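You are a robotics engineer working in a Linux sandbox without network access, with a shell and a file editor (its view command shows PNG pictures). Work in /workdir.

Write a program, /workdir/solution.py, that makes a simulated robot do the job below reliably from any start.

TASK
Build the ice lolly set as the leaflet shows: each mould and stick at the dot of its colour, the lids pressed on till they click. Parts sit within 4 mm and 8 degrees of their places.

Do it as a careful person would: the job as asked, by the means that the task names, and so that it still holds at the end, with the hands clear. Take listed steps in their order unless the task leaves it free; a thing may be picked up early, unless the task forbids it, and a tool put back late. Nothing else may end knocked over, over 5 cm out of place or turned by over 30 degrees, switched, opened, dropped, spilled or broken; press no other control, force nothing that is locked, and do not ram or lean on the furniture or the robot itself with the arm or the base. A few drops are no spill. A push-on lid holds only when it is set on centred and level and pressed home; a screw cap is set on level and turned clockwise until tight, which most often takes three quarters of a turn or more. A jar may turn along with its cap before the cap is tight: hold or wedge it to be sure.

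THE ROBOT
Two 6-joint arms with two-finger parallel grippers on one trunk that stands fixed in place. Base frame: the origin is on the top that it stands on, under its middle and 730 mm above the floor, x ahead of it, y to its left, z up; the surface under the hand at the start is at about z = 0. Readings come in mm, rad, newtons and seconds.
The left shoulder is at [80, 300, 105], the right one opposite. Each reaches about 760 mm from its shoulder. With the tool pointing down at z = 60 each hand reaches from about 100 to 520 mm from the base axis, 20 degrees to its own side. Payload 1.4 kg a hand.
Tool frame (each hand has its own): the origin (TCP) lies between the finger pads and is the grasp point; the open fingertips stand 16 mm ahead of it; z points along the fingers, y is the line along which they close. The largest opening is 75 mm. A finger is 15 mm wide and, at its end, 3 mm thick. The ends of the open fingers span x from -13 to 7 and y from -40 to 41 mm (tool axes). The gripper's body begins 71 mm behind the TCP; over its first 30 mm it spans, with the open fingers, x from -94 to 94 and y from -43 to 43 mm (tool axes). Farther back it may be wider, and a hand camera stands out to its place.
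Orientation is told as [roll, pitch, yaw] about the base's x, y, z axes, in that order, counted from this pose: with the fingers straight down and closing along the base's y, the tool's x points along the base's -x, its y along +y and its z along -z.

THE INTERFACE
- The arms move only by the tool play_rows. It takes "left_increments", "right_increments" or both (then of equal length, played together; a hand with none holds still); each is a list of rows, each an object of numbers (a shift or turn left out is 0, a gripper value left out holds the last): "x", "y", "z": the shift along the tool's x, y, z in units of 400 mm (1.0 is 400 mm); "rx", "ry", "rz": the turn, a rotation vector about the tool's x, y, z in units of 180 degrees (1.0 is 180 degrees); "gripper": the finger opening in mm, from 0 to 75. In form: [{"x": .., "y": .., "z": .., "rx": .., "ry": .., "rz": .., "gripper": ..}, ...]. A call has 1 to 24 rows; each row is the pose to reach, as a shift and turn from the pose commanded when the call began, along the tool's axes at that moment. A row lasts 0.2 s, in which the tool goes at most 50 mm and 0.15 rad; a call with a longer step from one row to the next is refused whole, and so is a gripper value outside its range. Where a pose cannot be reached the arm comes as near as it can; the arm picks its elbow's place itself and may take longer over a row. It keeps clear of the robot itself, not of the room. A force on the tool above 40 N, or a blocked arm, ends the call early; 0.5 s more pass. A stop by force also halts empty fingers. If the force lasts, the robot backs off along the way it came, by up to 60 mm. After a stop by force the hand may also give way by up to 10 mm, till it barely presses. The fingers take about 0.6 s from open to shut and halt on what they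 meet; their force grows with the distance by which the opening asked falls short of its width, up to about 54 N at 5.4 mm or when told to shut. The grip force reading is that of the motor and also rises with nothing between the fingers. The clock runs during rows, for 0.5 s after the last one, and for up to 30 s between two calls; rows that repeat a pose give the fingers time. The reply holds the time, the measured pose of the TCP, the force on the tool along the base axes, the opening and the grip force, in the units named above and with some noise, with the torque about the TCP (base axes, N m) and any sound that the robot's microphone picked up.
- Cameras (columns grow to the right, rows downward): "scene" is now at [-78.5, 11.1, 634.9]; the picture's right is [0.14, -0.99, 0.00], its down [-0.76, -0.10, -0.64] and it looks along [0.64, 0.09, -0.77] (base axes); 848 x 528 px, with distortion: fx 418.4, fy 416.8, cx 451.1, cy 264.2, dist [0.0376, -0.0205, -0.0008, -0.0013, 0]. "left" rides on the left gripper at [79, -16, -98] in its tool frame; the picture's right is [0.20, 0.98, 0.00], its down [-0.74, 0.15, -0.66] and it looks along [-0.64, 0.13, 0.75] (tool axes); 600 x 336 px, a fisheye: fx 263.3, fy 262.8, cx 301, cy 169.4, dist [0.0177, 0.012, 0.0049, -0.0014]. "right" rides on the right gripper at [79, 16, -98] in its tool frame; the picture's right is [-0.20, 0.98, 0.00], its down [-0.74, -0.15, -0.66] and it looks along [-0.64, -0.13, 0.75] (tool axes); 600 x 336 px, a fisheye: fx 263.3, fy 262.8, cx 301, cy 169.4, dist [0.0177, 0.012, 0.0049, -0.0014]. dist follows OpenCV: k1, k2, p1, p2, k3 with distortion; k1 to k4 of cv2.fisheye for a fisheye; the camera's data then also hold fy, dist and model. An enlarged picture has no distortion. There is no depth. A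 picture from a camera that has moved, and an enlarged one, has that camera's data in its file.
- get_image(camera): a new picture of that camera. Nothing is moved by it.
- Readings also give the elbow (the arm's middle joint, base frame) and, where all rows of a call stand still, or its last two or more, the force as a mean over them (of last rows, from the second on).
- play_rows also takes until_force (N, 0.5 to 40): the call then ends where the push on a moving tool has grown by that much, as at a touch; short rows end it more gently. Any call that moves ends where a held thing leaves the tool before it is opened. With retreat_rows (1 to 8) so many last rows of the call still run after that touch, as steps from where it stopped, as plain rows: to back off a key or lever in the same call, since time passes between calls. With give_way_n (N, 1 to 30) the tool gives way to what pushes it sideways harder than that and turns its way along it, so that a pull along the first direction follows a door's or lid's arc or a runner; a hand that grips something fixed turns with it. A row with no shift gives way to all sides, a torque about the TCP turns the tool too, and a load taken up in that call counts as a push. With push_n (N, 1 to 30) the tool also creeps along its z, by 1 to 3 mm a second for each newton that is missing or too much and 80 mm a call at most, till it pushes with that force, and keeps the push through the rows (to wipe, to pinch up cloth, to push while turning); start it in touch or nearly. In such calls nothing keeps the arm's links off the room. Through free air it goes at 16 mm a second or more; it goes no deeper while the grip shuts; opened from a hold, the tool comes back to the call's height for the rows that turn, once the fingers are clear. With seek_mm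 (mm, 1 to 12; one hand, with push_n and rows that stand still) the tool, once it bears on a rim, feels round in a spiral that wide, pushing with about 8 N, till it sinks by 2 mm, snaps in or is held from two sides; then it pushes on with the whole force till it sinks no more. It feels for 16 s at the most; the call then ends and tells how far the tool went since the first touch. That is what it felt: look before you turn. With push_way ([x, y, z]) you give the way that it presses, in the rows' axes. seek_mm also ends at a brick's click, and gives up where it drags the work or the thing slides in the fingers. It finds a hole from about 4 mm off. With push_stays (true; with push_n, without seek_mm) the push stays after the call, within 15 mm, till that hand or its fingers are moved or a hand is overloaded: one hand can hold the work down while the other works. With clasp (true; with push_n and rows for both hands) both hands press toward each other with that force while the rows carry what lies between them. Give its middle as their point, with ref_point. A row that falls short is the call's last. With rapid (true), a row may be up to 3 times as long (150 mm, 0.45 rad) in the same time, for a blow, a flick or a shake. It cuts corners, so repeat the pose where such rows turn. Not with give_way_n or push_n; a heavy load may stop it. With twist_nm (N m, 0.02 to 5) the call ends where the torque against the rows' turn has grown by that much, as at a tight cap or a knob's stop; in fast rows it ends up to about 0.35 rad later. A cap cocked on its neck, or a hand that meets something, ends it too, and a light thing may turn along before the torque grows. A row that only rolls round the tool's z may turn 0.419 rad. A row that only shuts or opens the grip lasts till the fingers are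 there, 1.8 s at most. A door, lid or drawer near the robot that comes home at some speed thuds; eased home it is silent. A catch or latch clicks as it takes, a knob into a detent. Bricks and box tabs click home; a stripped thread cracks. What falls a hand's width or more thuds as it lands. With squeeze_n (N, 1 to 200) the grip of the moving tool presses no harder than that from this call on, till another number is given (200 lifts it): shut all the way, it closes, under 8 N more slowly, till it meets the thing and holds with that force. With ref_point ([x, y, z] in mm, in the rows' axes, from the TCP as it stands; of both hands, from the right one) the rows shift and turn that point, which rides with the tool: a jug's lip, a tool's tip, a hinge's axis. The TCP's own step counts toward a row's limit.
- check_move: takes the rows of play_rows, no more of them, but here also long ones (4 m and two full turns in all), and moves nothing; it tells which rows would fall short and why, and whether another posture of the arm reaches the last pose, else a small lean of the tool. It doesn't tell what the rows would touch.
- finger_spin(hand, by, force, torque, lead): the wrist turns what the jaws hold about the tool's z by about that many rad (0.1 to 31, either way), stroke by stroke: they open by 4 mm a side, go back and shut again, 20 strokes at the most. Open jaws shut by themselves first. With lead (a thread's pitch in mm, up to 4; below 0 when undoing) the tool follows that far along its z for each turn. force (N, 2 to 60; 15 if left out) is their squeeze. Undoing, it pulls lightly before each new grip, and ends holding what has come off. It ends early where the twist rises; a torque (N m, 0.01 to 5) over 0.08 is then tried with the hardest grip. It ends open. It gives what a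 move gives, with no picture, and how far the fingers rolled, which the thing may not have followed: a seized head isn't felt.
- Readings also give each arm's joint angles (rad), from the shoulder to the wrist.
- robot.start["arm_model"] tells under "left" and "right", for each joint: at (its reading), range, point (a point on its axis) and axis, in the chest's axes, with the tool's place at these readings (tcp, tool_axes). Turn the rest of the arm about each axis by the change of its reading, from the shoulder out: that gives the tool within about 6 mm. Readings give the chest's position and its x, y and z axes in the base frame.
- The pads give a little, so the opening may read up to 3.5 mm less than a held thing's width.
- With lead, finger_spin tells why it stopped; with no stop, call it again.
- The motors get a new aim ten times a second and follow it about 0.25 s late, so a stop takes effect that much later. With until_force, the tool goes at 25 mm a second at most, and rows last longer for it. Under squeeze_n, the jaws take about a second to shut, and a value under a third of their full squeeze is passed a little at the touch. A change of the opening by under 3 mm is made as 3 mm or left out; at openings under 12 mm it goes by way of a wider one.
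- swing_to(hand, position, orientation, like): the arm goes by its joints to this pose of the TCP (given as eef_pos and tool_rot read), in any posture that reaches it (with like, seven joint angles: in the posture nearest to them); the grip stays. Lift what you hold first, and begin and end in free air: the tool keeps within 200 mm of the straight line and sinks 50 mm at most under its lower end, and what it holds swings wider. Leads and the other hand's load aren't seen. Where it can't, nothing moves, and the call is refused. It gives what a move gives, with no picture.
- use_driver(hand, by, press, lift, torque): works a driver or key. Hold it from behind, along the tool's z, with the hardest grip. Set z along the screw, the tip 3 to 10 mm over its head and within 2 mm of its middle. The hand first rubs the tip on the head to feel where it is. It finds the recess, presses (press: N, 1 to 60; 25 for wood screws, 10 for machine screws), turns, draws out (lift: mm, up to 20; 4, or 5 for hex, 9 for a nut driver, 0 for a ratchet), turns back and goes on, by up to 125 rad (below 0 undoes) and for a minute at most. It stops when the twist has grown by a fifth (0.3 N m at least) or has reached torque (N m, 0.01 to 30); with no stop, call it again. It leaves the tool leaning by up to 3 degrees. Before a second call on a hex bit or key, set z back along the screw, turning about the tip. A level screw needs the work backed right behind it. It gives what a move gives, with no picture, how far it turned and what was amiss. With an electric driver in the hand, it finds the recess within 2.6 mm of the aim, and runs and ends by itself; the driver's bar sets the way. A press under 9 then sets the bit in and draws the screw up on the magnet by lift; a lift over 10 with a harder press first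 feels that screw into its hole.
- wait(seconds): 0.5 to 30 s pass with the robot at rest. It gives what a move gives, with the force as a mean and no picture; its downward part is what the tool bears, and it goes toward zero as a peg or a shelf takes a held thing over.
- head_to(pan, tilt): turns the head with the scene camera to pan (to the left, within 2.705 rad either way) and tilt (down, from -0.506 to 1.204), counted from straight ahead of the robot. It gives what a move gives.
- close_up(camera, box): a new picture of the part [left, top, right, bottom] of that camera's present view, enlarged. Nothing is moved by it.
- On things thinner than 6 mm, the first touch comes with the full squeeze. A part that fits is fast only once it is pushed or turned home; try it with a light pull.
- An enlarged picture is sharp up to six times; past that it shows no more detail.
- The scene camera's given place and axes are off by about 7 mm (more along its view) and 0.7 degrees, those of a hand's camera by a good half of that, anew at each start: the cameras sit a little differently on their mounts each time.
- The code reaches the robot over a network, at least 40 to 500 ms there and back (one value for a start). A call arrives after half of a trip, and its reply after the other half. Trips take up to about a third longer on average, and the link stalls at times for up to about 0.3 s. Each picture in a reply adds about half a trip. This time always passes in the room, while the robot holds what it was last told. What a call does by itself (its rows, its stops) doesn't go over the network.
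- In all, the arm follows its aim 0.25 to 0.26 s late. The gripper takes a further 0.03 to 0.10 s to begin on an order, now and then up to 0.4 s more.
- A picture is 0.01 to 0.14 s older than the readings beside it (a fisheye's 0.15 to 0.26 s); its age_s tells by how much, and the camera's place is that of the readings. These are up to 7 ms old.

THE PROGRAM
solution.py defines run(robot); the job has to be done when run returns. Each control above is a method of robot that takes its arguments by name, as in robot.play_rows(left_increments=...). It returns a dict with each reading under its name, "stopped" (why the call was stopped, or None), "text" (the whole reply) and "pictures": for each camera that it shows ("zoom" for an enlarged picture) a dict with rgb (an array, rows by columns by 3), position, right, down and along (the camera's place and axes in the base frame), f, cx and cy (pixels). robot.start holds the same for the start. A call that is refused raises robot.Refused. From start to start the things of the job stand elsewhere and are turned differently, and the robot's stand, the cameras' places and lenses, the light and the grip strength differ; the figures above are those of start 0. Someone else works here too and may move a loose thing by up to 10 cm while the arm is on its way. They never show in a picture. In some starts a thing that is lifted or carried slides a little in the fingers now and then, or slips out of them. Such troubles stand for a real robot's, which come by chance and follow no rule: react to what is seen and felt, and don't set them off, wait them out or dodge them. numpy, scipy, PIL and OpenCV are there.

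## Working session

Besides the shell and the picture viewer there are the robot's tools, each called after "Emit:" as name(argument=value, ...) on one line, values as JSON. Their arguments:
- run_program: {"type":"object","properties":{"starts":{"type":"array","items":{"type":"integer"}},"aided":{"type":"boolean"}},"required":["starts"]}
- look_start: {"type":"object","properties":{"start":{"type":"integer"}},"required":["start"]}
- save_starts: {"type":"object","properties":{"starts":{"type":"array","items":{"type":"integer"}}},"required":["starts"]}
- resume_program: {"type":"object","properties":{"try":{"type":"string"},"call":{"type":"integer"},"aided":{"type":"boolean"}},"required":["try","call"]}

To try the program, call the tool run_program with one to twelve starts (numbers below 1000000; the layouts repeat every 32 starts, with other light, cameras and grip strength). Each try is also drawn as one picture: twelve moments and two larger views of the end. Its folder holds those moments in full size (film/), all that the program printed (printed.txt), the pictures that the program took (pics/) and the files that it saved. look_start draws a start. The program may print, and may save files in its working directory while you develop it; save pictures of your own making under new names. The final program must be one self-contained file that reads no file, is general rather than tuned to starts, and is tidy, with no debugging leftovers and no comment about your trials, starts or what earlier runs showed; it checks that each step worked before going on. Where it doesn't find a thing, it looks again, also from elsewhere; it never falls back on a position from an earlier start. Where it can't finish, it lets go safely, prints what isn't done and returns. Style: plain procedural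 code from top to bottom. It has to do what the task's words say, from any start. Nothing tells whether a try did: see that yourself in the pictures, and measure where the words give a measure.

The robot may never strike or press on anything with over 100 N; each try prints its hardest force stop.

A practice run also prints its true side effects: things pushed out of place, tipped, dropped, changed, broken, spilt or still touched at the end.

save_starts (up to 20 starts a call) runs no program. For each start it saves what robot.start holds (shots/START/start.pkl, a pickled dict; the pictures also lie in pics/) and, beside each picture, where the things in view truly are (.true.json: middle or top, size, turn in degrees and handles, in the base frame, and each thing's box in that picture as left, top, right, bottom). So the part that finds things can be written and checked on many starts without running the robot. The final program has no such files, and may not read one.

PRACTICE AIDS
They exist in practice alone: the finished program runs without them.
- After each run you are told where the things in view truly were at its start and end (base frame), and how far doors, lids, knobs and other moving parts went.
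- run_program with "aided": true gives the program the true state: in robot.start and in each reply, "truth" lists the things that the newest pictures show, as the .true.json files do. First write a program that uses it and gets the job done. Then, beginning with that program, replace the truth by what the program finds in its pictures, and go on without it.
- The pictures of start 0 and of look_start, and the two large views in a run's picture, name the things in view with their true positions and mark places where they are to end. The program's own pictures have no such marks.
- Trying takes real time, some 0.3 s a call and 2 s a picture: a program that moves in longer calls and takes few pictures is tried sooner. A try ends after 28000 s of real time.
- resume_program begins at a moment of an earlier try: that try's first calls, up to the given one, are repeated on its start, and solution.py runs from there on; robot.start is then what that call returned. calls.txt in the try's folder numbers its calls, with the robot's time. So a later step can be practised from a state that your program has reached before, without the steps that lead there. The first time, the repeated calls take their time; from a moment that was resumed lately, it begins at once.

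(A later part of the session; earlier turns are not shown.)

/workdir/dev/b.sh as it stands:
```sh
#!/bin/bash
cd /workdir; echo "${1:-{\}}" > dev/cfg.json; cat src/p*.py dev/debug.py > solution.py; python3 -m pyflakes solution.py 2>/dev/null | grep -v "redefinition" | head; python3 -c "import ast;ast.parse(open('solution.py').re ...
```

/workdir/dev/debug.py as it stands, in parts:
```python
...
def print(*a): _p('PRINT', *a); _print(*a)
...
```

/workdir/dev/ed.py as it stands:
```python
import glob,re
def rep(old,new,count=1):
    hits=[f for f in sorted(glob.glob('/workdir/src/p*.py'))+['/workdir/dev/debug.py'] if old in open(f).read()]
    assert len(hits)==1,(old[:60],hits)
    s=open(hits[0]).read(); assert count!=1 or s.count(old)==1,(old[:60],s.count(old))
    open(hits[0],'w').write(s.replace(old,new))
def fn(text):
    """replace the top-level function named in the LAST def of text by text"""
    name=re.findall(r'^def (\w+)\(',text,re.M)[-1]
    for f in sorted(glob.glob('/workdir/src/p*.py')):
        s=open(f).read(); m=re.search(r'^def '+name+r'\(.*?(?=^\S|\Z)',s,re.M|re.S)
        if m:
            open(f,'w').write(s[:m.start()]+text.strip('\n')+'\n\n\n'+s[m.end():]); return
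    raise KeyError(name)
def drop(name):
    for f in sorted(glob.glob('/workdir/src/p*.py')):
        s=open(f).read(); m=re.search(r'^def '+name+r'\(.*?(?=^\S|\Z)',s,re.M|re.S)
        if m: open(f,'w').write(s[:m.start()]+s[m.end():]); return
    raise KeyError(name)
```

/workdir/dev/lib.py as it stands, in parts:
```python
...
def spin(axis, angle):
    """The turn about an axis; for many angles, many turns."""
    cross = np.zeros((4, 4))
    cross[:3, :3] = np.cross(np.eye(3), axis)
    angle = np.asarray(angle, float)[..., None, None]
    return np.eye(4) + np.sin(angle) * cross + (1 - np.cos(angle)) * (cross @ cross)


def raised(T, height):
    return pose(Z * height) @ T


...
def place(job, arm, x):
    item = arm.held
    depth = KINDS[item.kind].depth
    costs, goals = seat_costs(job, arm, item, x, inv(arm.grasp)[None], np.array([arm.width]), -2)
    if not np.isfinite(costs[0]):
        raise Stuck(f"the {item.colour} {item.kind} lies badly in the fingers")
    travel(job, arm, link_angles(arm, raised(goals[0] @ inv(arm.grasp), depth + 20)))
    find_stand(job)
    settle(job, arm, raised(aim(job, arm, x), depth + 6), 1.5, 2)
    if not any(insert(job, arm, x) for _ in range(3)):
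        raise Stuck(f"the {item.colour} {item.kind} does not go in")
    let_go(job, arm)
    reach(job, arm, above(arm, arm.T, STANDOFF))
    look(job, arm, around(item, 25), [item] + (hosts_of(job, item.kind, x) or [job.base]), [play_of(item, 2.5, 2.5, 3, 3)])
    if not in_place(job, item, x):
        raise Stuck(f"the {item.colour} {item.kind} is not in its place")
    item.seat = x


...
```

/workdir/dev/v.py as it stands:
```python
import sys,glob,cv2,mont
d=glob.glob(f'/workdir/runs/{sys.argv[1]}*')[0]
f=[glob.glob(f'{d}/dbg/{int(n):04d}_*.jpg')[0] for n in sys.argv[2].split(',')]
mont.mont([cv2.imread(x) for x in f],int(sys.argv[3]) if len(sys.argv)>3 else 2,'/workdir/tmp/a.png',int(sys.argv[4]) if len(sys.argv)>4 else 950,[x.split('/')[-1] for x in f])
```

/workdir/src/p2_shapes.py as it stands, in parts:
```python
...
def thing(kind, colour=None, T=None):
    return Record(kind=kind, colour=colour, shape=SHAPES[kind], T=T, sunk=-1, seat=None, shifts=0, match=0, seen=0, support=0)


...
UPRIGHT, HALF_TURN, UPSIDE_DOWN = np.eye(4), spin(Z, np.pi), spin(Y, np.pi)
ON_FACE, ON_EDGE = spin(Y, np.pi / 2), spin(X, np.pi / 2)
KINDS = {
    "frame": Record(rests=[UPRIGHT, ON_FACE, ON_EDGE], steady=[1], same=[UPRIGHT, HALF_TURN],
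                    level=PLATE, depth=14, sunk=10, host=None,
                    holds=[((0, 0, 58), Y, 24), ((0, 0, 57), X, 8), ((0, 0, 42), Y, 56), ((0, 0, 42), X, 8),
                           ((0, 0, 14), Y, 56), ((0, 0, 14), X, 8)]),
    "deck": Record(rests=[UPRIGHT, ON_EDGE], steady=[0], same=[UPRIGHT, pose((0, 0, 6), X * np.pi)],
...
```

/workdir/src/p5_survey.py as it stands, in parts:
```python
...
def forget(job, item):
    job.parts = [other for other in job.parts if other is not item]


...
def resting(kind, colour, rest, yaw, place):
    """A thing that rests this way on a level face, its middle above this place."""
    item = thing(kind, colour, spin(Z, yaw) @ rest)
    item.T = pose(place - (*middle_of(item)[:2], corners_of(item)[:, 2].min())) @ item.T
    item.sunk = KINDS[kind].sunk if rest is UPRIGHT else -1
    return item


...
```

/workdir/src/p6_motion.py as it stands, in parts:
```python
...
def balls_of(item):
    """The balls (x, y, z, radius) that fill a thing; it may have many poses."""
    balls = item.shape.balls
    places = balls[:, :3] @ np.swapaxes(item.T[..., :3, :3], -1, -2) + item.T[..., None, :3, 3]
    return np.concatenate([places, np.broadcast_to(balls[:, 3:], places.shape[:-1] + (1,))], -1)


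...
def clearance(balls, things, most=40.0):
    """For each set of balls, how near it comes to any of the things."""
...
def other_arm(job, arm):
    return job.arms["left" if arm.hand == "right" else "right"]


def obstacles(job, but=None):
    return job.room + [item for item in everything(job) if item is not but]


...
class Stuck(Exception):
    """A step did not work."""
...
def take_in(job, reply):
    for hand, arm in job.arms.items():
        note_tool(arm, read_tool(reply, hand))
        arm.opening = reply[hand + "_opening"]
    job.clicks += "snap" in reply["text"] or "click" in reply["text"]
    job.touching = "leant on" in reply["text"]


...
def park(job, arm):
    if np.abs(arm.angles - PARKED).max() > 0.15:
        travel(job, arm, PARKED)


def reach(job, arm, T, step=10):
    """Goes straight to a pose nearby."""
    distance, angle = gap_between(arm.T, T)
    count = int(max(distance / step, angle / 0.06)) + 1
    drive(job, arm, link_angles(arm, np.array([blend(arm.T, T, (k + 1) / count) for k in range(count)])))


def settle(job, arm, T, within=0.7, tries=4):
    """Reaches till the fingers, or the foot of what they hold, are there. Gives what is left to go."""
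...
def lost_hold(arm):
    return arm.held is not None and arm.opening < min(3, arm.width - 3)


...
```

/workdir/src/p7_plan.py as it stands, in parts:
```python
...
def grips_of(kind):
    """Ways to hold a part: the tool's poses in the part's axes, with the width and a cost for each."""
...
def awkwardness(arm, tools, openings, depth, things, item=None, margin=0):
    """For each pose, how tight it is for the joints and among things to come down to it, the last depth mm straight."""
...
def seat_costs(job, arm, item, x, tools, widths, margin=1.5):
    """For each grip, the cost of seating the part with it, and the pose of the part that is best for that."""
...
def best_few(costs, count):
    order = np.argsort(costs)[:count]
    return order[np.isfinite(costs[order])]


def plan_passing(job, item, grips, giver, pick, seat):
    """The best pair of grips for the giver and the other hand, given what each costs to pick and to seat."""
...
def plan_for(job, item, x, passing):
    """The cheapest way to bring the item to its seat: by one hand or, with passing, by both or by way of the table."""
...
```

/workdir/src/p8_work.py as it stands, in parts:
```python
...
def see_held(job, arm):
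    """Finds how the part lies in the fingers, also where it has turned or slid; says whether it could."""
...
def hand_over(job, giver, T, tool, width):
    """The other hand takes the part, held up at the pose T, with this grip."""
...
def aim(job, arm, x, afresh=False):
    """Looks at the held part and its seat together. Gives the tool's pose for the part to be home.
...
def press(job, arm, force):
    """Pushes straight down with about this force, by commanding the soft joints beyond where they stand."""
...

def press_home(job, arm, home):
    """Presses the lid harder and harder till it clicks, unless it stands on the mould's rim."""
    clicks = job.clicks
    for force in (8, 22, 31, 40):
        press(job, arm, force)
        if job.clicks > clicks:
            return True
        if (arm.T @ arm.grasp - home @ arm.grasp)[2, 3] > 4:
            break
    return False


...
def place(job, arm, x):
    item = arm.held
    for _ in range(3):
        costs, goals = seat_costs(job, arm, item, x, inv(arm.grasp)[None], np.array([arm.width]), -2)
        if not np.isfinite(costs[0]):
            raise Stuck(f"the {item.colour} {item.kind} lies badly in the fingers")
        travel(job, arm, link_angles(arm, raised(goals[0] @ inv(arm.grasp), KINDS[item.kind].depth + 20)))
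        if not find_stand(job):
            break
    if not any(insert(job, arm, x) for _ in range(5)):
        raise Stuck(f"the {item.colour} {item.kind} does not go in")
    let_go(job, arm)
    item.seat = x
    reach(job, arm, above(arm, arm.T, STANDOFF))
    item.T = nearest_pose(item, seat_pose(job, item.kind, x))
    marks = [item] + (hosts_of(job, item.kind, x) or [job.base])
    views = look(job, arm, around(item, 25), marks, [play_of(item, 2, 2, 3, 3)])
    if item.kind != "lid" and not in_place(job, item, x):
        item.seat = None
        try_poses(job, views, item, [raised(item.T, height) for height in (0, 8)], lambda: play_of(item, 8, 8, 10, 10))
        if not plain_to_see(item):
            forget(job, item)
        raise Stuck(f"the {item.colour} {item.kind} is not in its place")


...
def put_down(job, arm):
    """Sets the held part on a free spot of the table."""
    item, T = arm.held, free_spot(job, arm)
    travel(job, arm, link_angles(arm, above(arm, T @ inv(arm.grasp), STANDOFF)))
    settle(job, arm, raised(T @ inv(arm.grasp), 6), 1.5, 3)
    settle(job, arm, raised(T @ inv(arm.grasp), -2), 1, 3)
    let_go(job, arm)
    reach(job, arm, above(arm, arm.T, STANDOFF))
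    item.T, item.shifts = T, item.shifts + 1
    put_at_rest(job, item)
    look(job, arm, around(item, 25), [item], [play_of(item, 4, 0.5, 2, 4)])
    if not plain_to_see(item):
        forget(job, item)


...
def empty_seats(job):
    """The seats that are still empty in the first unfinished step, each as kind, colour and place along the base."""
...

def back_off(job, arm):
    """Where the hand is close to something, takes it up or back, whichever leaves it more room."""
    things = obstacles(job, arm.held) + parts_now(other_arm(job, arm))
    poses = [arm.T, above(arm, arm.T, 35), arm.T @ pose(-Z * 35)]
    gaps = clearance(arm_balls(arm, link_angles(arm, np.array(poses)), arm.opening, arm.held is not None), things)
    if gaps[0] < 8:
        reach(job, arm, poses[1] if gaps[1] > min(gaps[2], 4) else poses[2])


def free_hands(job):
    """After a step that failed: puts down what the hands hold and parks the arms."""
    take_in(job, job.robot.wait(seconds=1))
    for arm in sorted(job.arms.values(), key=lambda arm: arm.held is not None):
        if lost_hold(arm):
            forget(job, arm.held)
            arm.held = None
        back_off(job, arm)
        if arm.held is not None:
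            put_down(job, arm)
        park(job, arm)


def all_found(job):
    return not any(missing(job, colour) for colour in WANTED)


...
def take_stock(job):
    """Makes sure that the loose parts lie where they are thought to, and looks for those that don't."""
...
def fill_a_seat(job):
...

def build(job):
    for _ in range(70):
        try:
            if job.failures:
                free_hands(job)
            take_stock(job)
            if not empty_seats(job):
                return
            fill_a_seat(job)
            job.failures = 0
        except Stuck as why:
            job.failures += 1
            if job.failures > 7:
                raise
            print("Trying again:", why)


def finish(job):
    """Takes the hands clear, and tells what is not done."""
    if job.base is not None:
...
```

```bash
cd /workdir; grep -v "route\|  cal " runs/029_start1/log.txt | cut -c1-250 | sed -n 1,110p
```

```text
[24 13s 30r] survey ('scene',) missing []
[24 13s 30r]     blue deck [ 355.  -170.6    3. ] yaw 0.6 tilt 0.0 m 0.92/1407
[24 13s 30r]     blue frame [ 379.6 -264.7   34. ] yaw -179.1 tilt 0.0 m 0.98/138
[24 13s 30r]     blue frame [ 445.6 -264.2   34. ] yaw 1.0 tilt 0.0 m 0.98/141
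[24 13s 30r]     purple mould [229.5 493.8  10.6] yaw 89.6 tilt 87.0 m 0.89/316
[24 13s 30r]     purple stick [236.1 353.1  49. ] yaw -180.8 tilt 0.0 m 0.94/152
[24 13s 30r]     yellow mould [399.4 429.7  37.5] yaw 0.6 tilt 0.0 m 0.93/178
[24 13s 30r]     yellow stick [345.7 354.   49. ] yaw -180.5 tilt 0.0 m 1.00/120
[24 13s 30r]     red mould [277.6 504.1  37.5] yaw -246.8 tilt 0.0 m 0.91/189
[24 13s 30r]     red stick [455.1 354.7  49. ] yaw -182.1 tilt 0.0 m 0.98/149
[24 13s 30r]     orange mould [524.8 415.1  37.5] yaw 34.2 tilt 0.0 m 0.98/178
[24 13s 30r]     orange stick [290.9 353.6  49. ] yaw -181.1 tilt 0.0 m 0.94/149
[24 13s 30r]     green mould [358.  471.2  37.5] yaw -269.9 tilt 0.0 m 0.98/187
[24 13s 30r]     green stick [398.7 354.4  49. ] yaw -180.9 tilt 0.0 m 0.94/155
[24 13s 30r]     pink filler [ 284.2 -346.6   32. ] yaw -3.4 tilt 0.0 m 0.91/206
[24 13s 30r]     white lid [285.9 299.3   7.5] yaw -11.3 tilt 0.0 m 0.96/241
[24 13s 30r]     white lid [344.8 274.4   7.5] yaw 0.4 tilt 0.0 m 0.96/239
[24 13s 30r]     white lid [399.5 274.8   7.5] yaw 0.4 tilt 0.0 m 0.96/234
[24 13s 30r]     white lid [537.3 330.6   7.5] yaw 56.0 tilt 0.0 m 0.97/228
[24 13s 30r]     white lid [153.8 316.7   7.5] yaw -218.0 tilt 0.0 m 0.99/158
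[25 24s 31r]     fingers 15 -> 14.8 0.0
[53 74s 59r] calibrated left zero [ 0.8 -0.6  0.4  2.6  1.  -0.5] mount [-0.   0.7  1.9 -0.3  0.   0. ] stand [ 3.9  9.6  0.1  0.1  0.  -0.4]
[55 74s 61r]   stand [-1.4 -0.5 -0.  -0.   0.  -0. ] 0.77
[56 75s 61r]     fingers 15 -> 14.6 0.0
[100 146s 102r] calibrated right zero [ 0.2 -0.  -0.4 -1.8  1.7 -1.4] mount [ 5.8 -0.6  2.8 -0.4 -0.2 -0.3] stand [ 0.5 -2.5 -0.1  0.1 -0.1 -0.4]
[102 146s 104r]   stand [-0.  0. -0.  0.  0.  0.] 0.76
[103 146s 106r] PLAN blue frame [ 372.7 -260.7   43. ] yaw -179.1 tilt 0.0 m 0.98/138 x -132 right cost 1.2 skew False tilt 30 ['56 [ 4.7  0.  46.2] [-0.5  0.  -0.9]'] 
[105 151s 107r]       reach [-0.  -0.1 -6.9] err [-0.4 -0.4 -1.3] 0.2deg bias [  1. -22.  -2.  -5.   2.  -1.]
[105 151s 107r]     settle (3, 2) x 1 z 92.2 left [-0.4 -0.4 -1.3] 0.2deg F [-0.8 -0.4  1.4]
[107 151s 109r]   look pick hand [-0.2 -0.7  0.3  0.1 -0.1  0.1] | [ 0.3 -0.3 -0.2  0.   0.3 -0.3] | frame 0.98/250
[108 153s 109r]       reach [  0.1   0.1 -14.8] err [-0.   0.6 -0.6] 0.3deg bias [  2. -16.  -6.  -0.   4.  -2.]
[108 153s 109r]     settle (1.5, 3) x 1 z 79.0 left [-0.   0.6 -0.6] 0.3deg F [-0.5  0.   2.5]
[109 154s 110r]       reach [ -0.    0.6 -24.6] err [-0.3  0.1 -0.8] 0.2deg bias [  3. -13.  -7.   2.   4.  -2.]
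[109 154s 110r]     settle (1.1, 4) x 1 z 55.0 left [-0.3  0.1 -0.8] 0.2deg F [0.6 0.8 2.1]
[110 155s 110r]     fingers 0 45 -> 55.2 42.6
[111 157s 112r]       reach [ 0.  -0.1 45. ] err [1.3 0.  2.4] 0.6deg bias [  2. -18. -10.  -1.   3.  -4.]
[113 157s 113r]   look see_held hand [-0.5 -0.9 -0.2  0.  -0.   0. ] | [-1.1  1.4  0.4  0.5  0.  -0. ] | frame 0.96/296
[116 162s 118r]   stand [ 0. -0. -0. -0.  0. -0.] 0.66
[118 162s 119r]   look aim hand [ 0.1  0.5 -1.7 -0.3 -0.2  0.2] | [ 0.6 -0.3 -0.5 -0.9 -0.4 -0.8] [ 0.1  0.1 -0.  -0.   0.  -0. ] | frame 0.85/272 base 0.75/884
[119 163s 120r]       reach [ 0.3  0.  -3. ] err [-1.5  0.3  1.4] 0.4deg bias [  2. -15. -17.  -5.   4.   6.]
[120 164s 120r]       reach [-1.5  0.3  1.4] err [-1.1  0.7  1.1] 0.2deg bias [  4. -17. -17.  -5.   5.   7.]
[120 164s 120r]     settle (1.5, 2) x 2 z 85.9 left [-1.1  0.8  1.1] 0.2deg F [2.  3.2 0.5]
[121 165s 121r]       reach [-1.1  0.7 -8.9] err [-0.9  1.1  1. ] 0.3deg bias [  6. -22. -12. -12.   7.   8.]
[122 166s 121r]       reach [-0.9  1.1  1. ] err [-0.8  0.9  1.3] 0.3deg bias [  9. -27.  -7. -17.   8.   8.]
[123 166s 121r]       reach [-0.8  0.9  1.3] err [-0.9  0.7  1. ] 0.3deg bias [ 10. -32.  -2. -22.  10.   8.]
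[123 166s 121r]     settle (1, 3) x 3 z 75.9 left [-0.8  0.9  1. ] 0.3deg F [ 1.5  2.6 -0.6]
[125 166s 123r]   look aim hand [-0.   0.3 -0.7 -0.2 -0.   0.2] | [ 0.1  0.1 -0.2  0.  -0.1  0. ] [-0.  0. -0. -0.  0.  0.] | frame 0.82/265 base 0.67/734
[126 168s 123r]       reach [-0.9  0.6 -1.4] err [-0.7  0.5 -1.3] 0.3deg bias [ 10. -32.  -2. -22.  10.   8.]
[127 168s 124r]       reach [-0.7  0.5 -1.3] err [-1.   0.  -0.4] 0.1deg bias [ 10. -32.  -2. -22.  10.   8.]
[128 169s 124r]       reach [-1.   0.  -0.4] err [-1.   0.1 -0.4] 0.1deg bias [ 10. -32.  -2. -22.  10.   8.]
[129 170s 125r]       reach [-1.   0.1 -0.4] err [-1.  -0.1 -0.4] 0.1deg bias [ 10. -32.  -2. -22.  10.   8.]
[130 171s 125r]       reach [-1.  -0.1 -0.4] err [-1.  -0.1 -0.4] 0.1deg bias [ 10. -32.  -2. -22.  10.   8.]
[131 171s 126r]       reach [-1.  -0.1 -0.4] err [-1.  -0.2 -0.4] 0.1deg bias [ 10. -32.  -2. -22.  10.   8.]
[132 172s 126r]       reach [-1.  -0.2 -0.4] err [-1.  -0.2 -0.4] 0.1deg bias [ 10. -32.  -2. -22.  10.   8.]
[132 172s 126r]     settle (0.55, 7) x 7 z 72.8 left [-1.  -0.1 -0.4] 0.1deg F [3.2 4.1 1.1]
[133 173s 127r]       reach [ -1.   -0.2 -14.9] err [ -0.3   0.1 -10.3] 0.7deg bias [ 10. -32.  -2. -22.  10.   8.]
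[134 174s 127r]       reach [ -0.3   0.1 -10.3] err [ 0.   0.3 -8.7] 0.6deg bias [ 10. -32.  -2. -22.  10.   8.]
[135 175s 128r]       reach [ 0.   0.3 -8.7] err [ 0.2  0.2 -8.9] 0.7deg bias [ 10. -32.  -2. -22.  10.   8.]
[135 175s 128r]     settle (1.2, 3) x 3 z 58.3 left [ 0.  -0.3 -8.9] 0.7deg F [2.8 1.7 6.3]
[136 176s 128r]       reach [ 0.2  0.2 24.6] err [-0.2 -0.8  1. ] 0.2deg bias [ 10. -34.  -4. -16.   8.   7.]
[138 176s 130r]   look aim hand [ 0.1 -0.2  0.2  0.1  0.   0.1] | [-0.2 -0.1  0.3 -0.5  0.4 -0.5] [-0.1  0.  -0.  -0.   0.  -0. ] | frame 0.83/265 base 0.76/887
[139 177s 131r]       reach [-0.3 -0.9 -5.1] err [-0.7 -0.7  3.4] 0.2deg bias [ 11. -40.  -1. -14.   7.   2.]
[140 178s 131r]       reach [-0.7 -0.7  3.4] err [ 0.4  1.  -0.3] 0.0deg bias [ 11. -33. -12. -11.   7.   2.]
[140 178s 131r]     settle (1.5, 2) x 2 z 85.9 left [ 0.5  1.  -0.3] 0.0deg F [3.7 5.3 1. ]
[141 179s 132r]       reach [  0.4   1.  -10.3] err [-0.2 -0.5 -3.6] 0.2deg bias [ 11. -33. -12. -11.   7.   2.]
[142 180s 132r]       reach [-0.2 -0.5 -3.6] err [ 0.  -0.   0.3] 0.1deg bias [ 11. -34. -10. -12.   6.   1.]
[142 180s 132r]     settle (1, 3) x 2 z 75.9 left [0.1 0.  0.3] 0.1deg F [2.7 4.1 1.8]
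[144 180s 134r]   look aim hand [ 0.  -0.3 -0.7 -0.1  0.   0.1] | [ 0.1  0.1 -0.1  0.4 -0.2  0.2] [ 0. -0. -0. -0.  0.  0.] | frame 0.85/270 base 0.67/735
[145 181s 135r]       reach [ 0.   0.4 -2. ] err [-0.1 -1.3 -1.8] 0.2deg bias [ 11. -34. -10. -12.   6.   1.]
[146 182s 135r]       reach [-0.1 -1.3 -1.8] err [-0.2 -1.3 -2.2] 0.2deg bias [ 11. -34. -10. -12.   6.   1.]
[147 182s 135r]       reach [-0.2 -1.3 -2.2] err [ 0.  -0.9 -1.6] 0.2deg bias [ 10. -38.   2. -19.   6.   1.]
[148 183s 136r]       reach [ 0.  -0.9 -1.6] err [ 0.2 -0.5  0.8] 0.0deg bias [  9. -39.   2. -16.   6.   2.]
[149 184s 136r]       reach [ 0.2 -0.5  0.8] err [1.2 1.1 1.4] 0.4deg bias [  8. -37.  -7. -16.   7.   5.]
[150 185s 137r]       reach [1.2 1.1 1.4] err [1.2 1.  1.5] 0.3deg bias [  8. -37.  -7. -16.   7.   5.]
[151 185s 137r]       reach [1.2 1.  1.5] err [ 0.8  0.6 -0.5] 0.1deg bias [  7. -34.  -9. -19.   8.   5.]
[151 185s 137r]     settle (0.55, 7) x 7 z 72.8 left [ 0.9  0.7 -0.5] 0.1deg F [-1.4 -0.5 -0.8]
[152 186s 138r]       reach [  0.8   0.6 -15. ] err [  0.7  -0.6 -10. ] 0.9deg bias [  7. -34.  -9. -19.   8.   5.]
[153 187s 138r]       reach [  0.7  -0.6 -10. ] err [ 0.8 -0.3 -8.9] 0.9deg bias [  7. -34.  -9. -19.   8.   5.]
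[154 188s 139r]       reach [ 0.8 -0.3 -8.9] err [ 0.8 -0.4 -9. ] 0.9deg bias [  7. -34.  -9. -19.   8.   5.]
[154 188s 139r]     settle (1.2, 3) x 3 z 58.3 left [ 0.6 -0.9 -9. ] 0.9deg F [0.1 0.8 5.4]
[155 190s 140r]       reach [ 0.8 -0.4 24.5] err [ 0.1 -1.3  0.8] 0.3deg bias [  7. -34.  -9. -19.   8.   5.]
[157 190s 142r]   look aim hand [ 0.5 -1.2 -0.1  0.3 -0.2  0. ] | [-0.1 -0.1  0.2 -0.1  0.1  0.1] [-0.1  0.  -0.  -0.   0.  -0. ] | frame 0.83/265 base 0.76/893
[158 191s 142r]       reach [-0.4 -0.2 -5.1] err [-1.4 -1.3  0.4] 0.4deg bias [  9. -36. -10.  -9.   7.   5.]
[159 192s 143r]       reach [-1.4 -1.3  0.4] err [-0.   1.  -0.3] 0.2deg bias [ 10. -37.  -6. -17.   6.   5.]
[159 192s 143r]     settle (1.5, 2) x 2 z 85.9 left [ 0.1  1.1 -0.3] 0.2deg F [-1.3 -2.7 -1.9]
[160 193s 143r]       reach [ -0.    1.  -10.3] err [-1.  -0.7 -5.5] 0.6deg bias [ 11. -32.   8. -23.   4.   4.]
[161 194s 144r]       reach [-1.  -0.7 -5.5] err [-0.5 -0.4 -0.1] 0.4deg bias [ 12. -25.  -6. -10.   3.   4.]
[161 194s 144r]     settle (1, 3) x 2 z 75.9 left [-0.6 -0.6 -0.2] 0.4deg F [2.4 1.9 1.2]
[163 194s 145r]   look aim hand [ 0.  -0.1 -0.6 -0.4  0.2 -0. ] | [ 0.1  0.1 -0.1  0.2 -0.1 -0.1] [ 0. -0. -0. -0.  0.  0.] | frame 0.87/268 base 0.67/735
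[164 195s 146r]       reach [-0.5 -0.2 -2.6] err [-0.1  0.5 -1. ] 0.1deg bias [ 13. -26.  -0. -16.   4.   5.]
[165 195s 146r]       reach [-0.1  0.5 -1. ] err [-0.2  0.4 -0.7] 0.1deg bias [ 13. -27.   6. -23.   5.   6.]
[166 196s 147r]       reach [-0.2  0.4 -0.7] err [-0.9 -0.8  1.7] 0.3deg bias [ 13. -27.   6. -23.   5.   6.]
[167 197s 147r]       reach [-0.9 -0.8  1.7] err [-0.   0.2  1.2] 0.2deg bias [ 13. -29.   4. -21.   6.   7.]
[168 198s 148r]       reach [-0.   0.2  1.2] err [0.  0.3 0.2] 0.1deg bias [ 13. -29.   4. -22.   7.   8.]
[168 198s 148r]     settle (0.55, 7) x 5 z 72.9 left [0.  0.3 0.2] 0.1deg F [0.4 0.9 0.3]
[169 199s 148r]       reach [  0.    0.3 -14.3] err [  0.2   0.1 -10.6] 1.1deg bias [ 13. -29.   4. -22.   7.   8.]
[170 200s 149r]       reach [  0.2   0.1 -10.6] err [ -0.1  -0.4 -10.4] 0.9deg bias [ 13. -29.   4. -22.   7.   8.]
[171 200s 150r]       reach [ -0.1  -0.4 -10.4] err [ 0.2 -0.1 -9.7] 0.9deg bias [ 13. -29.   4. -22.   7.   8.]
[171 200s 150r]     settle (1.2, 3) x 3 z 58.4 left [-0.2 -0.6 -9.8] 0.9deg F [1.8 0.9 7. ]
[172 202s 151r]       reach [ 0.2 -0.1 23.8] err [ 0.2 -0.3  0.9] 0.3deg bias [ 13. -29.   4. -22.   7.   8.]
[174 202s 153r]   look aim hand [ 0.2 -0.1 -0.4 -0.1  0.   0. ] | [-0.1 -0.2  0.1 -0.4  0.2 -0.2] [ 0.  0. -0. -0.  0. -0.] | frame 0.84/265 base 0.76/891
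[175 203s 153r]       reach [-0.1 -0.3 -4.7] err [-1.  -0.9  1.8] 0.1deg bias [ 14. -39.  14. -24.   8.   7.]
[175 203s 153r]     settle (1.5, 2) x 1 z 85.9 left [-1.  -0.8  1.8] 0.1deg F [ 2.4  2.3 -0.3]
[176 204s 154r]       reach [-1.  -0.9 -8.2] err [-0.4  0.3 -0.6] 0.2deg bias [ 15. -34.   7. -19.   8.   5.]
[176 204s 154r]     settle (1, 3) x 1 z 75.9 left [-0.5  0.2 -0.6] 0.2deg F [0.2 1.3 0.3]
[178 204s 156r]   look aim hand [-0.   0.3 -0.4 -0.1  0.   0.1] | [ 0.3  0.  -0.3  0.1 -0.5  0.1] [ 0. -0. -0. -0.  0.  0.] | frame 0.81/264 base 0.65/738
[179 205s 156r]       reach [-0.4  0.4 -3.3] err [-0.5 -0.1 -3.4] 0.5deg bias [ 16. -23.   0. -13.   5.   4.]
[180 206s 156r]       reach [-0.5 -0.1 -3.4] err [-0.2  0.3  0.3] 0.1deg bias [ 18. -21.  -6.  -9.   3.   4.]
[180 206s 156r]     settle (0.55, 7) x 2 z 72.8 left [-0.1  0.3  0.3] 0.1deg F [-5.  -7.1 -2.2]
[181 207s 157r]       reach [ -0.2   0.3 -14.2] err [ -0.4  -0.2 -10.9] 0.9deg bias [ 18. -21.  -6.  -9.   3.   4.]
```

```bash
cd /workdir/dev; grep "route" ../runs/029_start1/log.txt | tail -2; python3 v.py 029 118,125,178 1 1300
```

```text
[103 146s 106r]     route right 34 gaps 80 23 23 [ 0.1 -0.1  2.1  0.7 -0.1 -0.1]
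[113 157s 113r]     route right 49 gaps 32 19 19 [1.  0.9 0.7 1.2 0.4 0.7]
```

View /workdir/tmp/a.png

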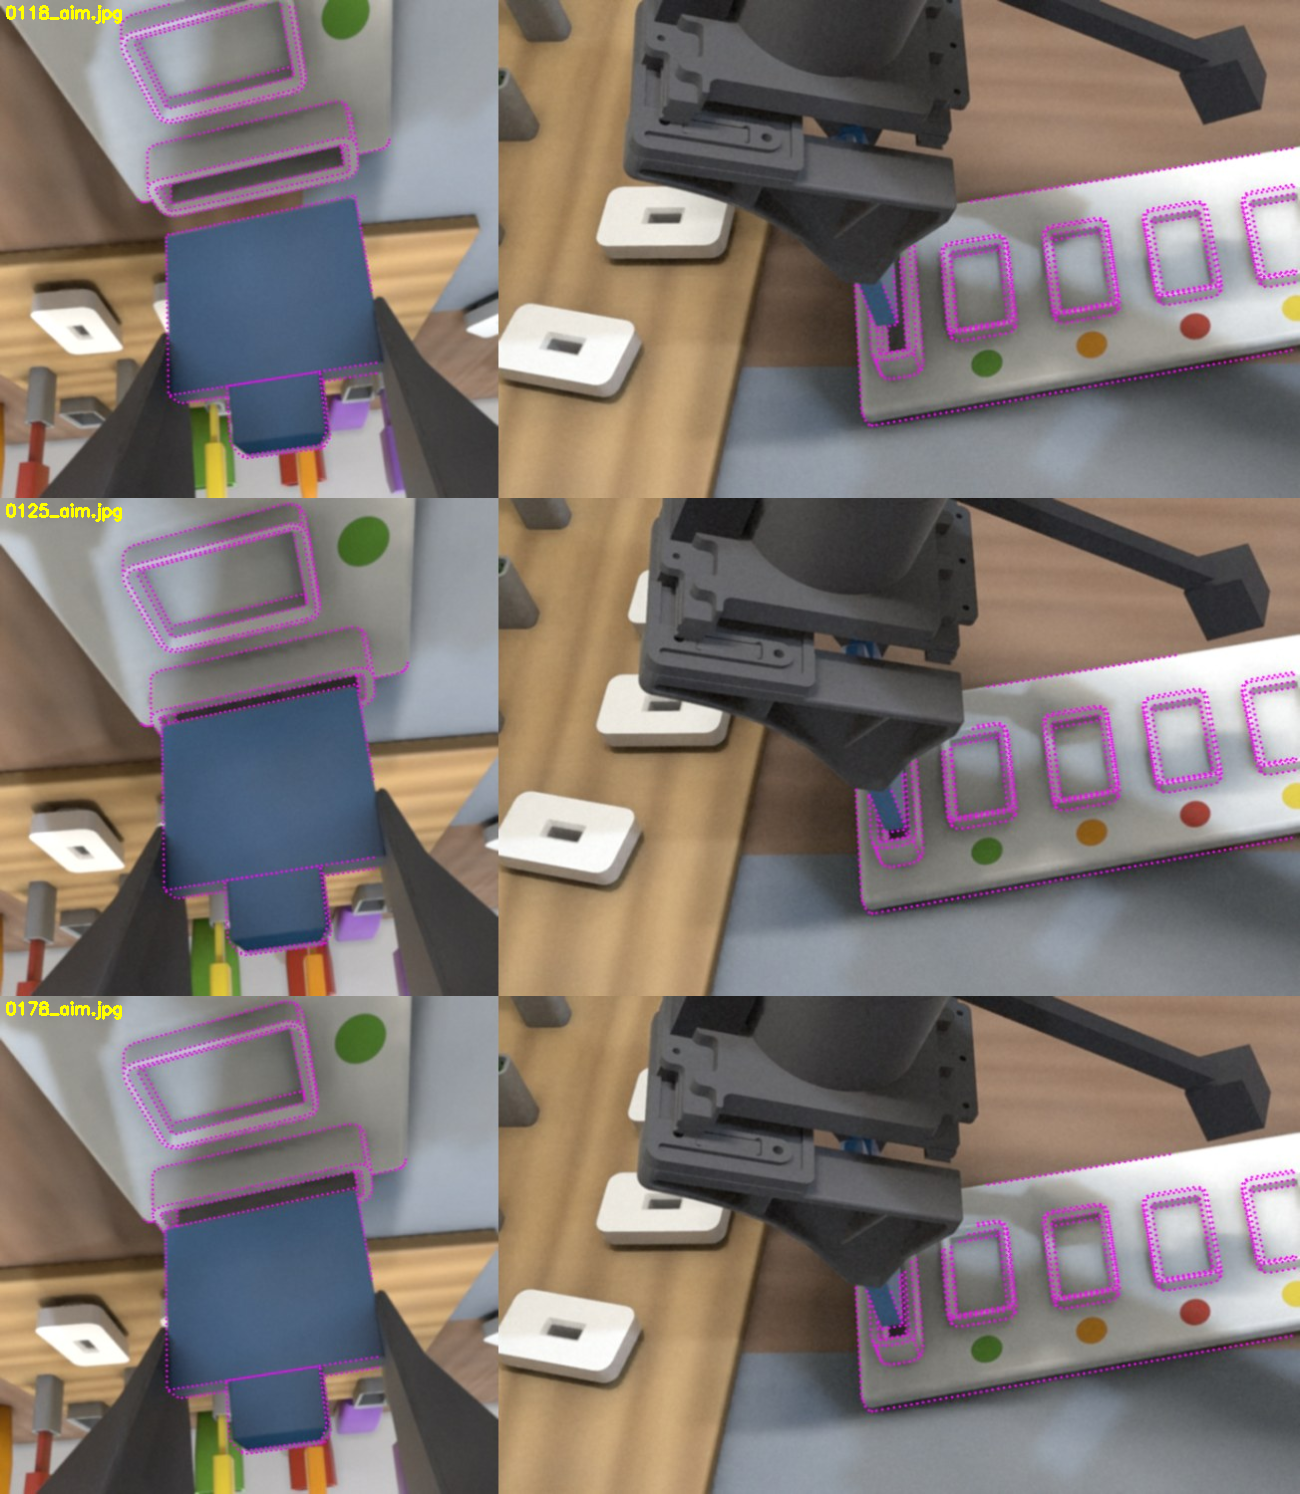

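```bash
cd /workdir; grep "settle (1.2\|PLACED\|PLAN\|settle (0.6" runs/015_start0/log.txt | cut -c1-170 | head -30; echo;  grep "settle (1.2\|PLACED" runs/022_start0/log.txt | cut -c1-170 | head -30
```

```text
[86 153s 94r] PLAN blue frame [ 440.  -266.1   43.3] yaw 1.1 tilt 0.9 m 0.98/141 x -132 right cost 1.2 skew False tilt 29 [(np.int64(56), array([-2.7,  0. , 42.7]), array
[108 184s 113r] PLAN blue frame [445.9 -57.3  34.1] yaw 20.9 tilt 0.3 m 1.00/130 x -132 left cost 1.2 skew False tilt 30 [(np.int64(8), array([ 0. ,  4.7, 61.2]), array([
[138 219s 137r]     settle (0.6, 2) x 2 z 90.0 left [-0.8 -0.1  1. ] 0.1deg F [ 1.6  0.4 -0.5]
[141 222s 140r]     settle (1.2, 3) x 3 z 74.5 left [-1.8  0.4 -1.5] 0.6deg F [0.5 0.4 3.1]
[145 226s 143r] PLACED blue frame [304.7 181.   45. ] yaw -260.5 tilt 0.2 m 0.86/200 off [ 0.   0.5 -1. ]
[145 226s 143r] PLAN blue frame [ 375.1 -266.3   43.2] yaw 0.7 tilt 0.6 m 0.94/138 x 132 right cost 1.1 skew False tilt 20 [(np.int64(56), array([-2.6,  0. , 43.2]), arra
[175 263s 169r]     settle (0.6, 2) x 2 z 67.8 left [-1.7 -1.5 -2.4] 0.5deg F [-0.5 -0.3  1.9]
[176 264s 170r]     settle (1.2, 3) x 1 z 52.3 left [ 0.3 -0.6 -1.2] 0.3deg F [0.7 0.1 2.2]
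[180 267s 173r] PLACED blue frame [346.3 -79.1  45.4] yaw -260.2 tilt 0.4 m 0.95/175 off [-0.7 -0.3 -0.7]
[180 267s 173r] PLAN blue deck [ 342.4 -170.    27. ] yaw 0.5 tilt 1.3 m 0.87/1415 x 0 right cost 1.2 skew False tilt 21 [(np.float64(16.6), array([ 0. , -5.3, 11.7]), ar
[210 301s 196r]     settle (0.6, 2) x 1 z 90.0 left [ 0.2  0.2 -0.2] 0.3deg F [1.3 3.3 0.6]
[212 303s 198r]     settle (1.2, 3) x 2 z 74.5 left [-0.6  0.5  1.5] 0.2deg F [3.6 5.8 2.3]
[215 306s 200r]     settle (1.2, 3) x 3 z 70.5 left [-0.1  1.5 -1.6] 0.2deg F [-0.7 -1.  -0.8]
[219 309s 203r] PLACED blue deck [325.8  50.3  64.3] yaw -80.5 tilt 0.1 m 0.97/2086 off [ 0.3  0.3 -0.7]

[457 615s 58r]     settle (1.2, 3) x 3 z 126.3 left [ 0.  -0.2  1.3] 0.2deg F [-0.3  0.7 -1.7]
[460 618s 61r]     settle (1.2, 3) x 3 z 94.3 left [-0.2  0.7 -0.2] 0.3deg F [ 2.6 -0.3  2.4]
[461 619s 62r]     settle (1.2, 3) x 1 z 84.3 left [ 0.1  0.6 -2.1] 0.4deg F [-0.1 -0.7  3.1]
[465 622s 66r] PLACED green mould [308.7 149.5  49.5] yaw -81.1 tilt 0.8 m 0.76/179 off [-0.3 -0.5  0. ]
[525 705s 126r]     settle (1.2, 3) x 3 z 107.3 left [-1.2 -0.  -0.3] 0.3deg F [0.3 0.6 0.5]
```

```bash
cd /workdir/dev; cat > ch4.py <<'E'
from ed import *
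drop('press_home')
fn('''
def height_over(arm, home):
    """How far the held part still has to go down."""
    return (arm.T @ arm.grasp - home @ arm.grasp)[2, 3]


def press_on(job, arm, home):
    """Presses the lid harder and harder till it clicks, unless it stands on the mould's rim."""
    clicks = job.clicks
    reach(job, arm, raised(home, -1), 3)
    for force in (8, 22, 31, 40):
        if job.clicks == clicks and (force < 10 or height_over(arm, home) < 4):
            press(job, arm, force)
    return job.clicks > clicks


def slide_in(job, arm, home, depth):
    """Lowers the part in stages, with a light push wherever it sticks."""
    for height in sorted({max(depth - 14, 0), 8 * (depth > 30), 0}, reverse=True):
        settle(job, arm, raised(home, height - 1.5), 1.2, 2)
        for force in (4, 8, 13):
            if height_over(arm, home) > (height + 3 if height else 1) and (force < 10 or height_over(arm, home) < depth - 3):
                press(job, arm, force)
        if height_over(arm, home) > height + 3:
            return False
    return True


def insert(job, arm, x):
    """Lines the part up over its seat and lowers it in. Says whether it went home; if not, it is lifted again."""
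    depth = KINDS[arm.held.kind].depth
    home = aim(job, arm, x, afresh=True)
    settle(job, arm, raised(home, depth + 14), 2, 2)
    for _ in range(3):
        settle(job, arm, raised(home, depth + 5), 1.2, 3)
        before, home = home, aim(job, arm, x)
        if norm((home @ arm.grasp - before @ arm.grasp)[:3, 3] * (1, 1, 0.5)) < 1.8:
            break
    settle(job, arm, raised(home, depth + 2), 0.6 if depth < 30 else 0.9, 7)
    done = press_on(job, arm, home) if arm.held.kind == "lid" else slide_in(job, arm, home, depth)
    if not done:
        reach(job, arm, raised(home, depth + 20), 7)
    return done
''')
rep('if not any(insert(job, arm, x) for _ in range(5)):','if not any(insert(job, arm, x) for _ in range(3)):')
rep('rests=[UPRIGHT, ON_FACE, ON_EDGE], steady=[1]','rests=[UPRIGHT, ON_FACE, ON_EDGE], steady=[0, 1]')
fn('''
def free_spot(job, arm, x):
    """A pose in which the held part can be let go on the table, and from which it is easy to bring to its seat."""
    item, kind, count = arm.held, KINDS[arm.held.kind], 2500
    things, held_at = obstacles(job, item), item.T
    for ways, drop in ((kind.steady, 0), (kind.steady, 6), ([0], 0), (kind.steady, 15), (range(len(kind.rests)), 30)):
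        rests = np.array([resting(item.kind, None, kind.rests[k] @ same, 0, np.zeros(3)).T for k in ways for same in kind.same])
        poses = spin(Z, job.random.uniform(-np.pi, np.pi, count)) @ rests[job.random.integers(len(rests), size=count)]
        poses[:, :2, 3] += job.random.uniform((130, -450), (520, 450), (count, 2))
        free = clearance(balls_of(thing(item.kind, T=poses)), [other for other in things if other.kind != "table"], 70)
        poses, free = raised(poses[free > 15], drop), free[free > 15]
        costs = awkwardness(arm, poses @ inv(arm.grasp), np.full(len(poses), arm.width + 9), 8, things) - free / 30
        trials = []
        for k in best_few(costs + (poses[:, 2, 2] < 0.9), 12):
            item.T = raised(poses[k], -drop)
            trials.append((costs[k] + min(plan_for(job, item, x, False).cost, 7), k))
        item.T = held_at
        if trials:
            return poses[min(trials)[1]]
    raise Stuck(f"there is no room to put the {item.colour} {item.kind} down")
''')
rep('''    item, T = arm.held, free_spot(job, arm)
''','''    item, T = arm.held, free_spot(job, arm, seat_for(job, arm.held))
''')
rep('''def back_off(job, arm):''','''def seat_for(job, item):
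    return next(x for _, colour, x in empty_seats(job) if colour == item.colour)


def back_off(job, arm):''')
drop('free_hands')
rep('''def all_found(job):''','''def clear_hands(job):
    """After a step that failed: backs the hands off and parks the empty ones. Gives the arm that holds a part, if any."""
    take_in(job, job.robot.wait(seconds=1))
    for arm in sorted(job.arms.values(), key=lambda arm: arm.held is not None):
        if lost_hold(arm):
            forget(job, arm.held)
            arm.held = None
        back_off(job, arm)
        if arm.held is None:
            park(job, arm)
    return next((arm for arm in job.arms.values() if arm.held is not None), None)


def go_on_with(job, arm):
    """Tries again to seat the held part, first as it is and then with the other hand. Failing that, puts it down."""
    item, x, taker, grips = arm.held, seat_for(job, arm.held), other_arm(job, arm), grips_of(arm.held.kind)
    see_held(job, arm)
    grips.tools[0], grips.widths[0] = inv(arm.grasp), arm.width
    if job.failures < 3 and np.isfinite(seat_costs(job, arm, item, x, grips.tools[:1], grips.widths[:1], -2)[0][0]):
        return place(job, arm, x)
    held = np.where(np.arange(len(grips.widths)) == 0, 0, np.inf)
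    seat = seat_costs(job, taker, item, x, grips.tools, grips.widths)[0] + grips.costs
    cost, _, k, T = plan_passing(job, item, grips, arm, held, seat)
    if job.failures > 4 or not np.isfinite(cost):
        return put_down(job, arm)
    hand_over(job, arm, T, grips.tools[k], grips.widths[k])
    place(job, taker, x)


def all_found(job):''')
fn('''
def build(job):
    for _ in range(70):
        try:
            holder = clear_hands(job) if job.failures else None
            if holder is not None:
                go_on_with(job, holder)
            else:
                take_stock(job)
                if not empty_seats(job):
                    return
                fill_a_seat(job)
            job.failures = 0
        except Stuck as why:
            job.failures += 1
            if job.failures > 7:
                raise
            print("Trying again:", why)
''')
rep('''                free_hands(job)
                break''','''                holder = clear_hands(job)
                if holder is not None:
                    put_down(job, holder)
                    park(job, holder)
                break''')
E
python3 ch4.py; ls ../runs/029_start1/*.pkl; ./b.sh '{"keep":1,"reach":1,"resume":"/workdir/runs/029_start1/job_102.pkl"}'
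```

```text
../runs/029_start1/job_102.pkl
{"keep":1,"reach":1,"resume":"/workdir/runs/029_start1/job_102.pkl"}
```

Emit:
resume_program(try="029_start1", call=102)

```text
start 1: the program ran to its end; ended at 421 s after 258 calls; force stops 0; side effects: none; picture: runs/030_start1/film.png
truly, at the start (base frame, mm): lolly stand base middle [331.0, 42.0, 13.0], turned -79.0 degrees; end frame middle [370.0, -266.0, 43.0], turned 0.0 degrees; end frame middle [435.0, -266.0, 43.0], turned 0.0 degrees; mould deck middle [340.0, -170.0, 24.0], turned 0.0 degrees; lolly mould middle [360.0, 466.0, 38.0], turned -90.0 degrees; lolly stick middle [393.0, 344.0, 58.0], turned 0.0 degrees; lolly mould middle [527.0, 409.0, 38.0], turned -147.0 degrees; lolly stick middle [287.0, 344.0, 58.0], turned 0.0 degrees; lolly mould middle [280.0, 500.0, 38.0], turned -67.0 degrees; lolly stick middle [449.0, 344.0, 58.0], turned 0.0 degrees; lolly mould middle [394.0, 418.0, 47.0], turned 0.0 degrees; lolly stick middle [341.0, 344.0, 58.0], turned 0.0 degrees; lolly mould middle [233.0, 489.0, 11.0], turned -89.0 degrees; lolly stick middle [233.0, 344.0, 58.0], turned 0.0 degrees; lolly filler middle [281.0, -351.0, 32.0], turned 62.0 degrees; drip lid middle [282.0, 291.0, 17.0], turned -12.0 degrees
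truly, at the end (base frame, mm): lolly stand base middle [331.0, 42.0, 13.0], turned -79.0 degrees; end frame middle [305.0, 171.0, 46.0], turned 101.0 degrees; end frame middle [357.0, -88.0, 46.0], turned 101.0 degrees; mould deck middle [332.0, 42.0, 65.0], turned -79.0 degrees; lolly mould middle [313.0, 139.0, 50.0], turned 101.0 degrees; lolly stick middle [393.0, 344.0, 58.0], turned 0.0 degrees; lolly mould middle [320.0, 101.0, 50.0], turned 101.0 degrees; lolly stick middle [287.0, 344.0, 58.0], turned 0.0 degrees; lolly mould middle [328.0, 61.0, 50.0], turned 102.0 degrees; lolly stick middle [449.0, 344.0, 58.0], turned 0.0 degrees; lolly mould middle [336.0, 22.0, 50.0], turned -79.0 degrees; lolly stick middle [341.0, 344.0, 58.0], turned 0.0 degrees; lolly mould middle [233.0, 489.0, 11.0], turned -89.0 degrees; lolly stick middle [233.0, 344.0, 58.0], turned 0.0 degrees; lolly filler middle [281.0, -351.0, 32.0], turned 62.0 degrees; drip lid middle [282.0, 291.0, 17.0], turned -12.0 degrees
Trying again: no mould can be taken hold of
Trying again: no mould can be taken hold of
Trying again: no mould can be taken hold of
Trying again: no mould can be taken hold of
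Trying again: no mould can be taken hold of
Trying again: no mould can be taken hold of
Trying again: no mould can be taken hold of
 line 2055, in run
    else: build(job); finish(job)
          ~~~~~^^^^^
  File "solution.py", line 1898, in build
    fill_a_seat(job)
    ~~~~~~~~~~~^^^^^
  File "solution.py", line 1875, in fill_a_seat
    plan = choose(job, empty_seats(job))
  File "solution.py", line 1973, in <lambda>
    old = globals()[name]; globals()[name] = lambda *a, **k: new(old, *a, **k)
                                                             ~~~^^^^^^^^^^^^^^
  File "solution.py", line 2021, in _
    plan = old(job, seats); T = plan.item.T @ plan.grips[0][0]
  File "solution.py", line 1445, in choose
    raise Stuck(f"no {seats[0][0]} can be taken hold of")
<run_path>.Stuck: no mould can be taken hold of

seated 7 calls 360 real 293
```

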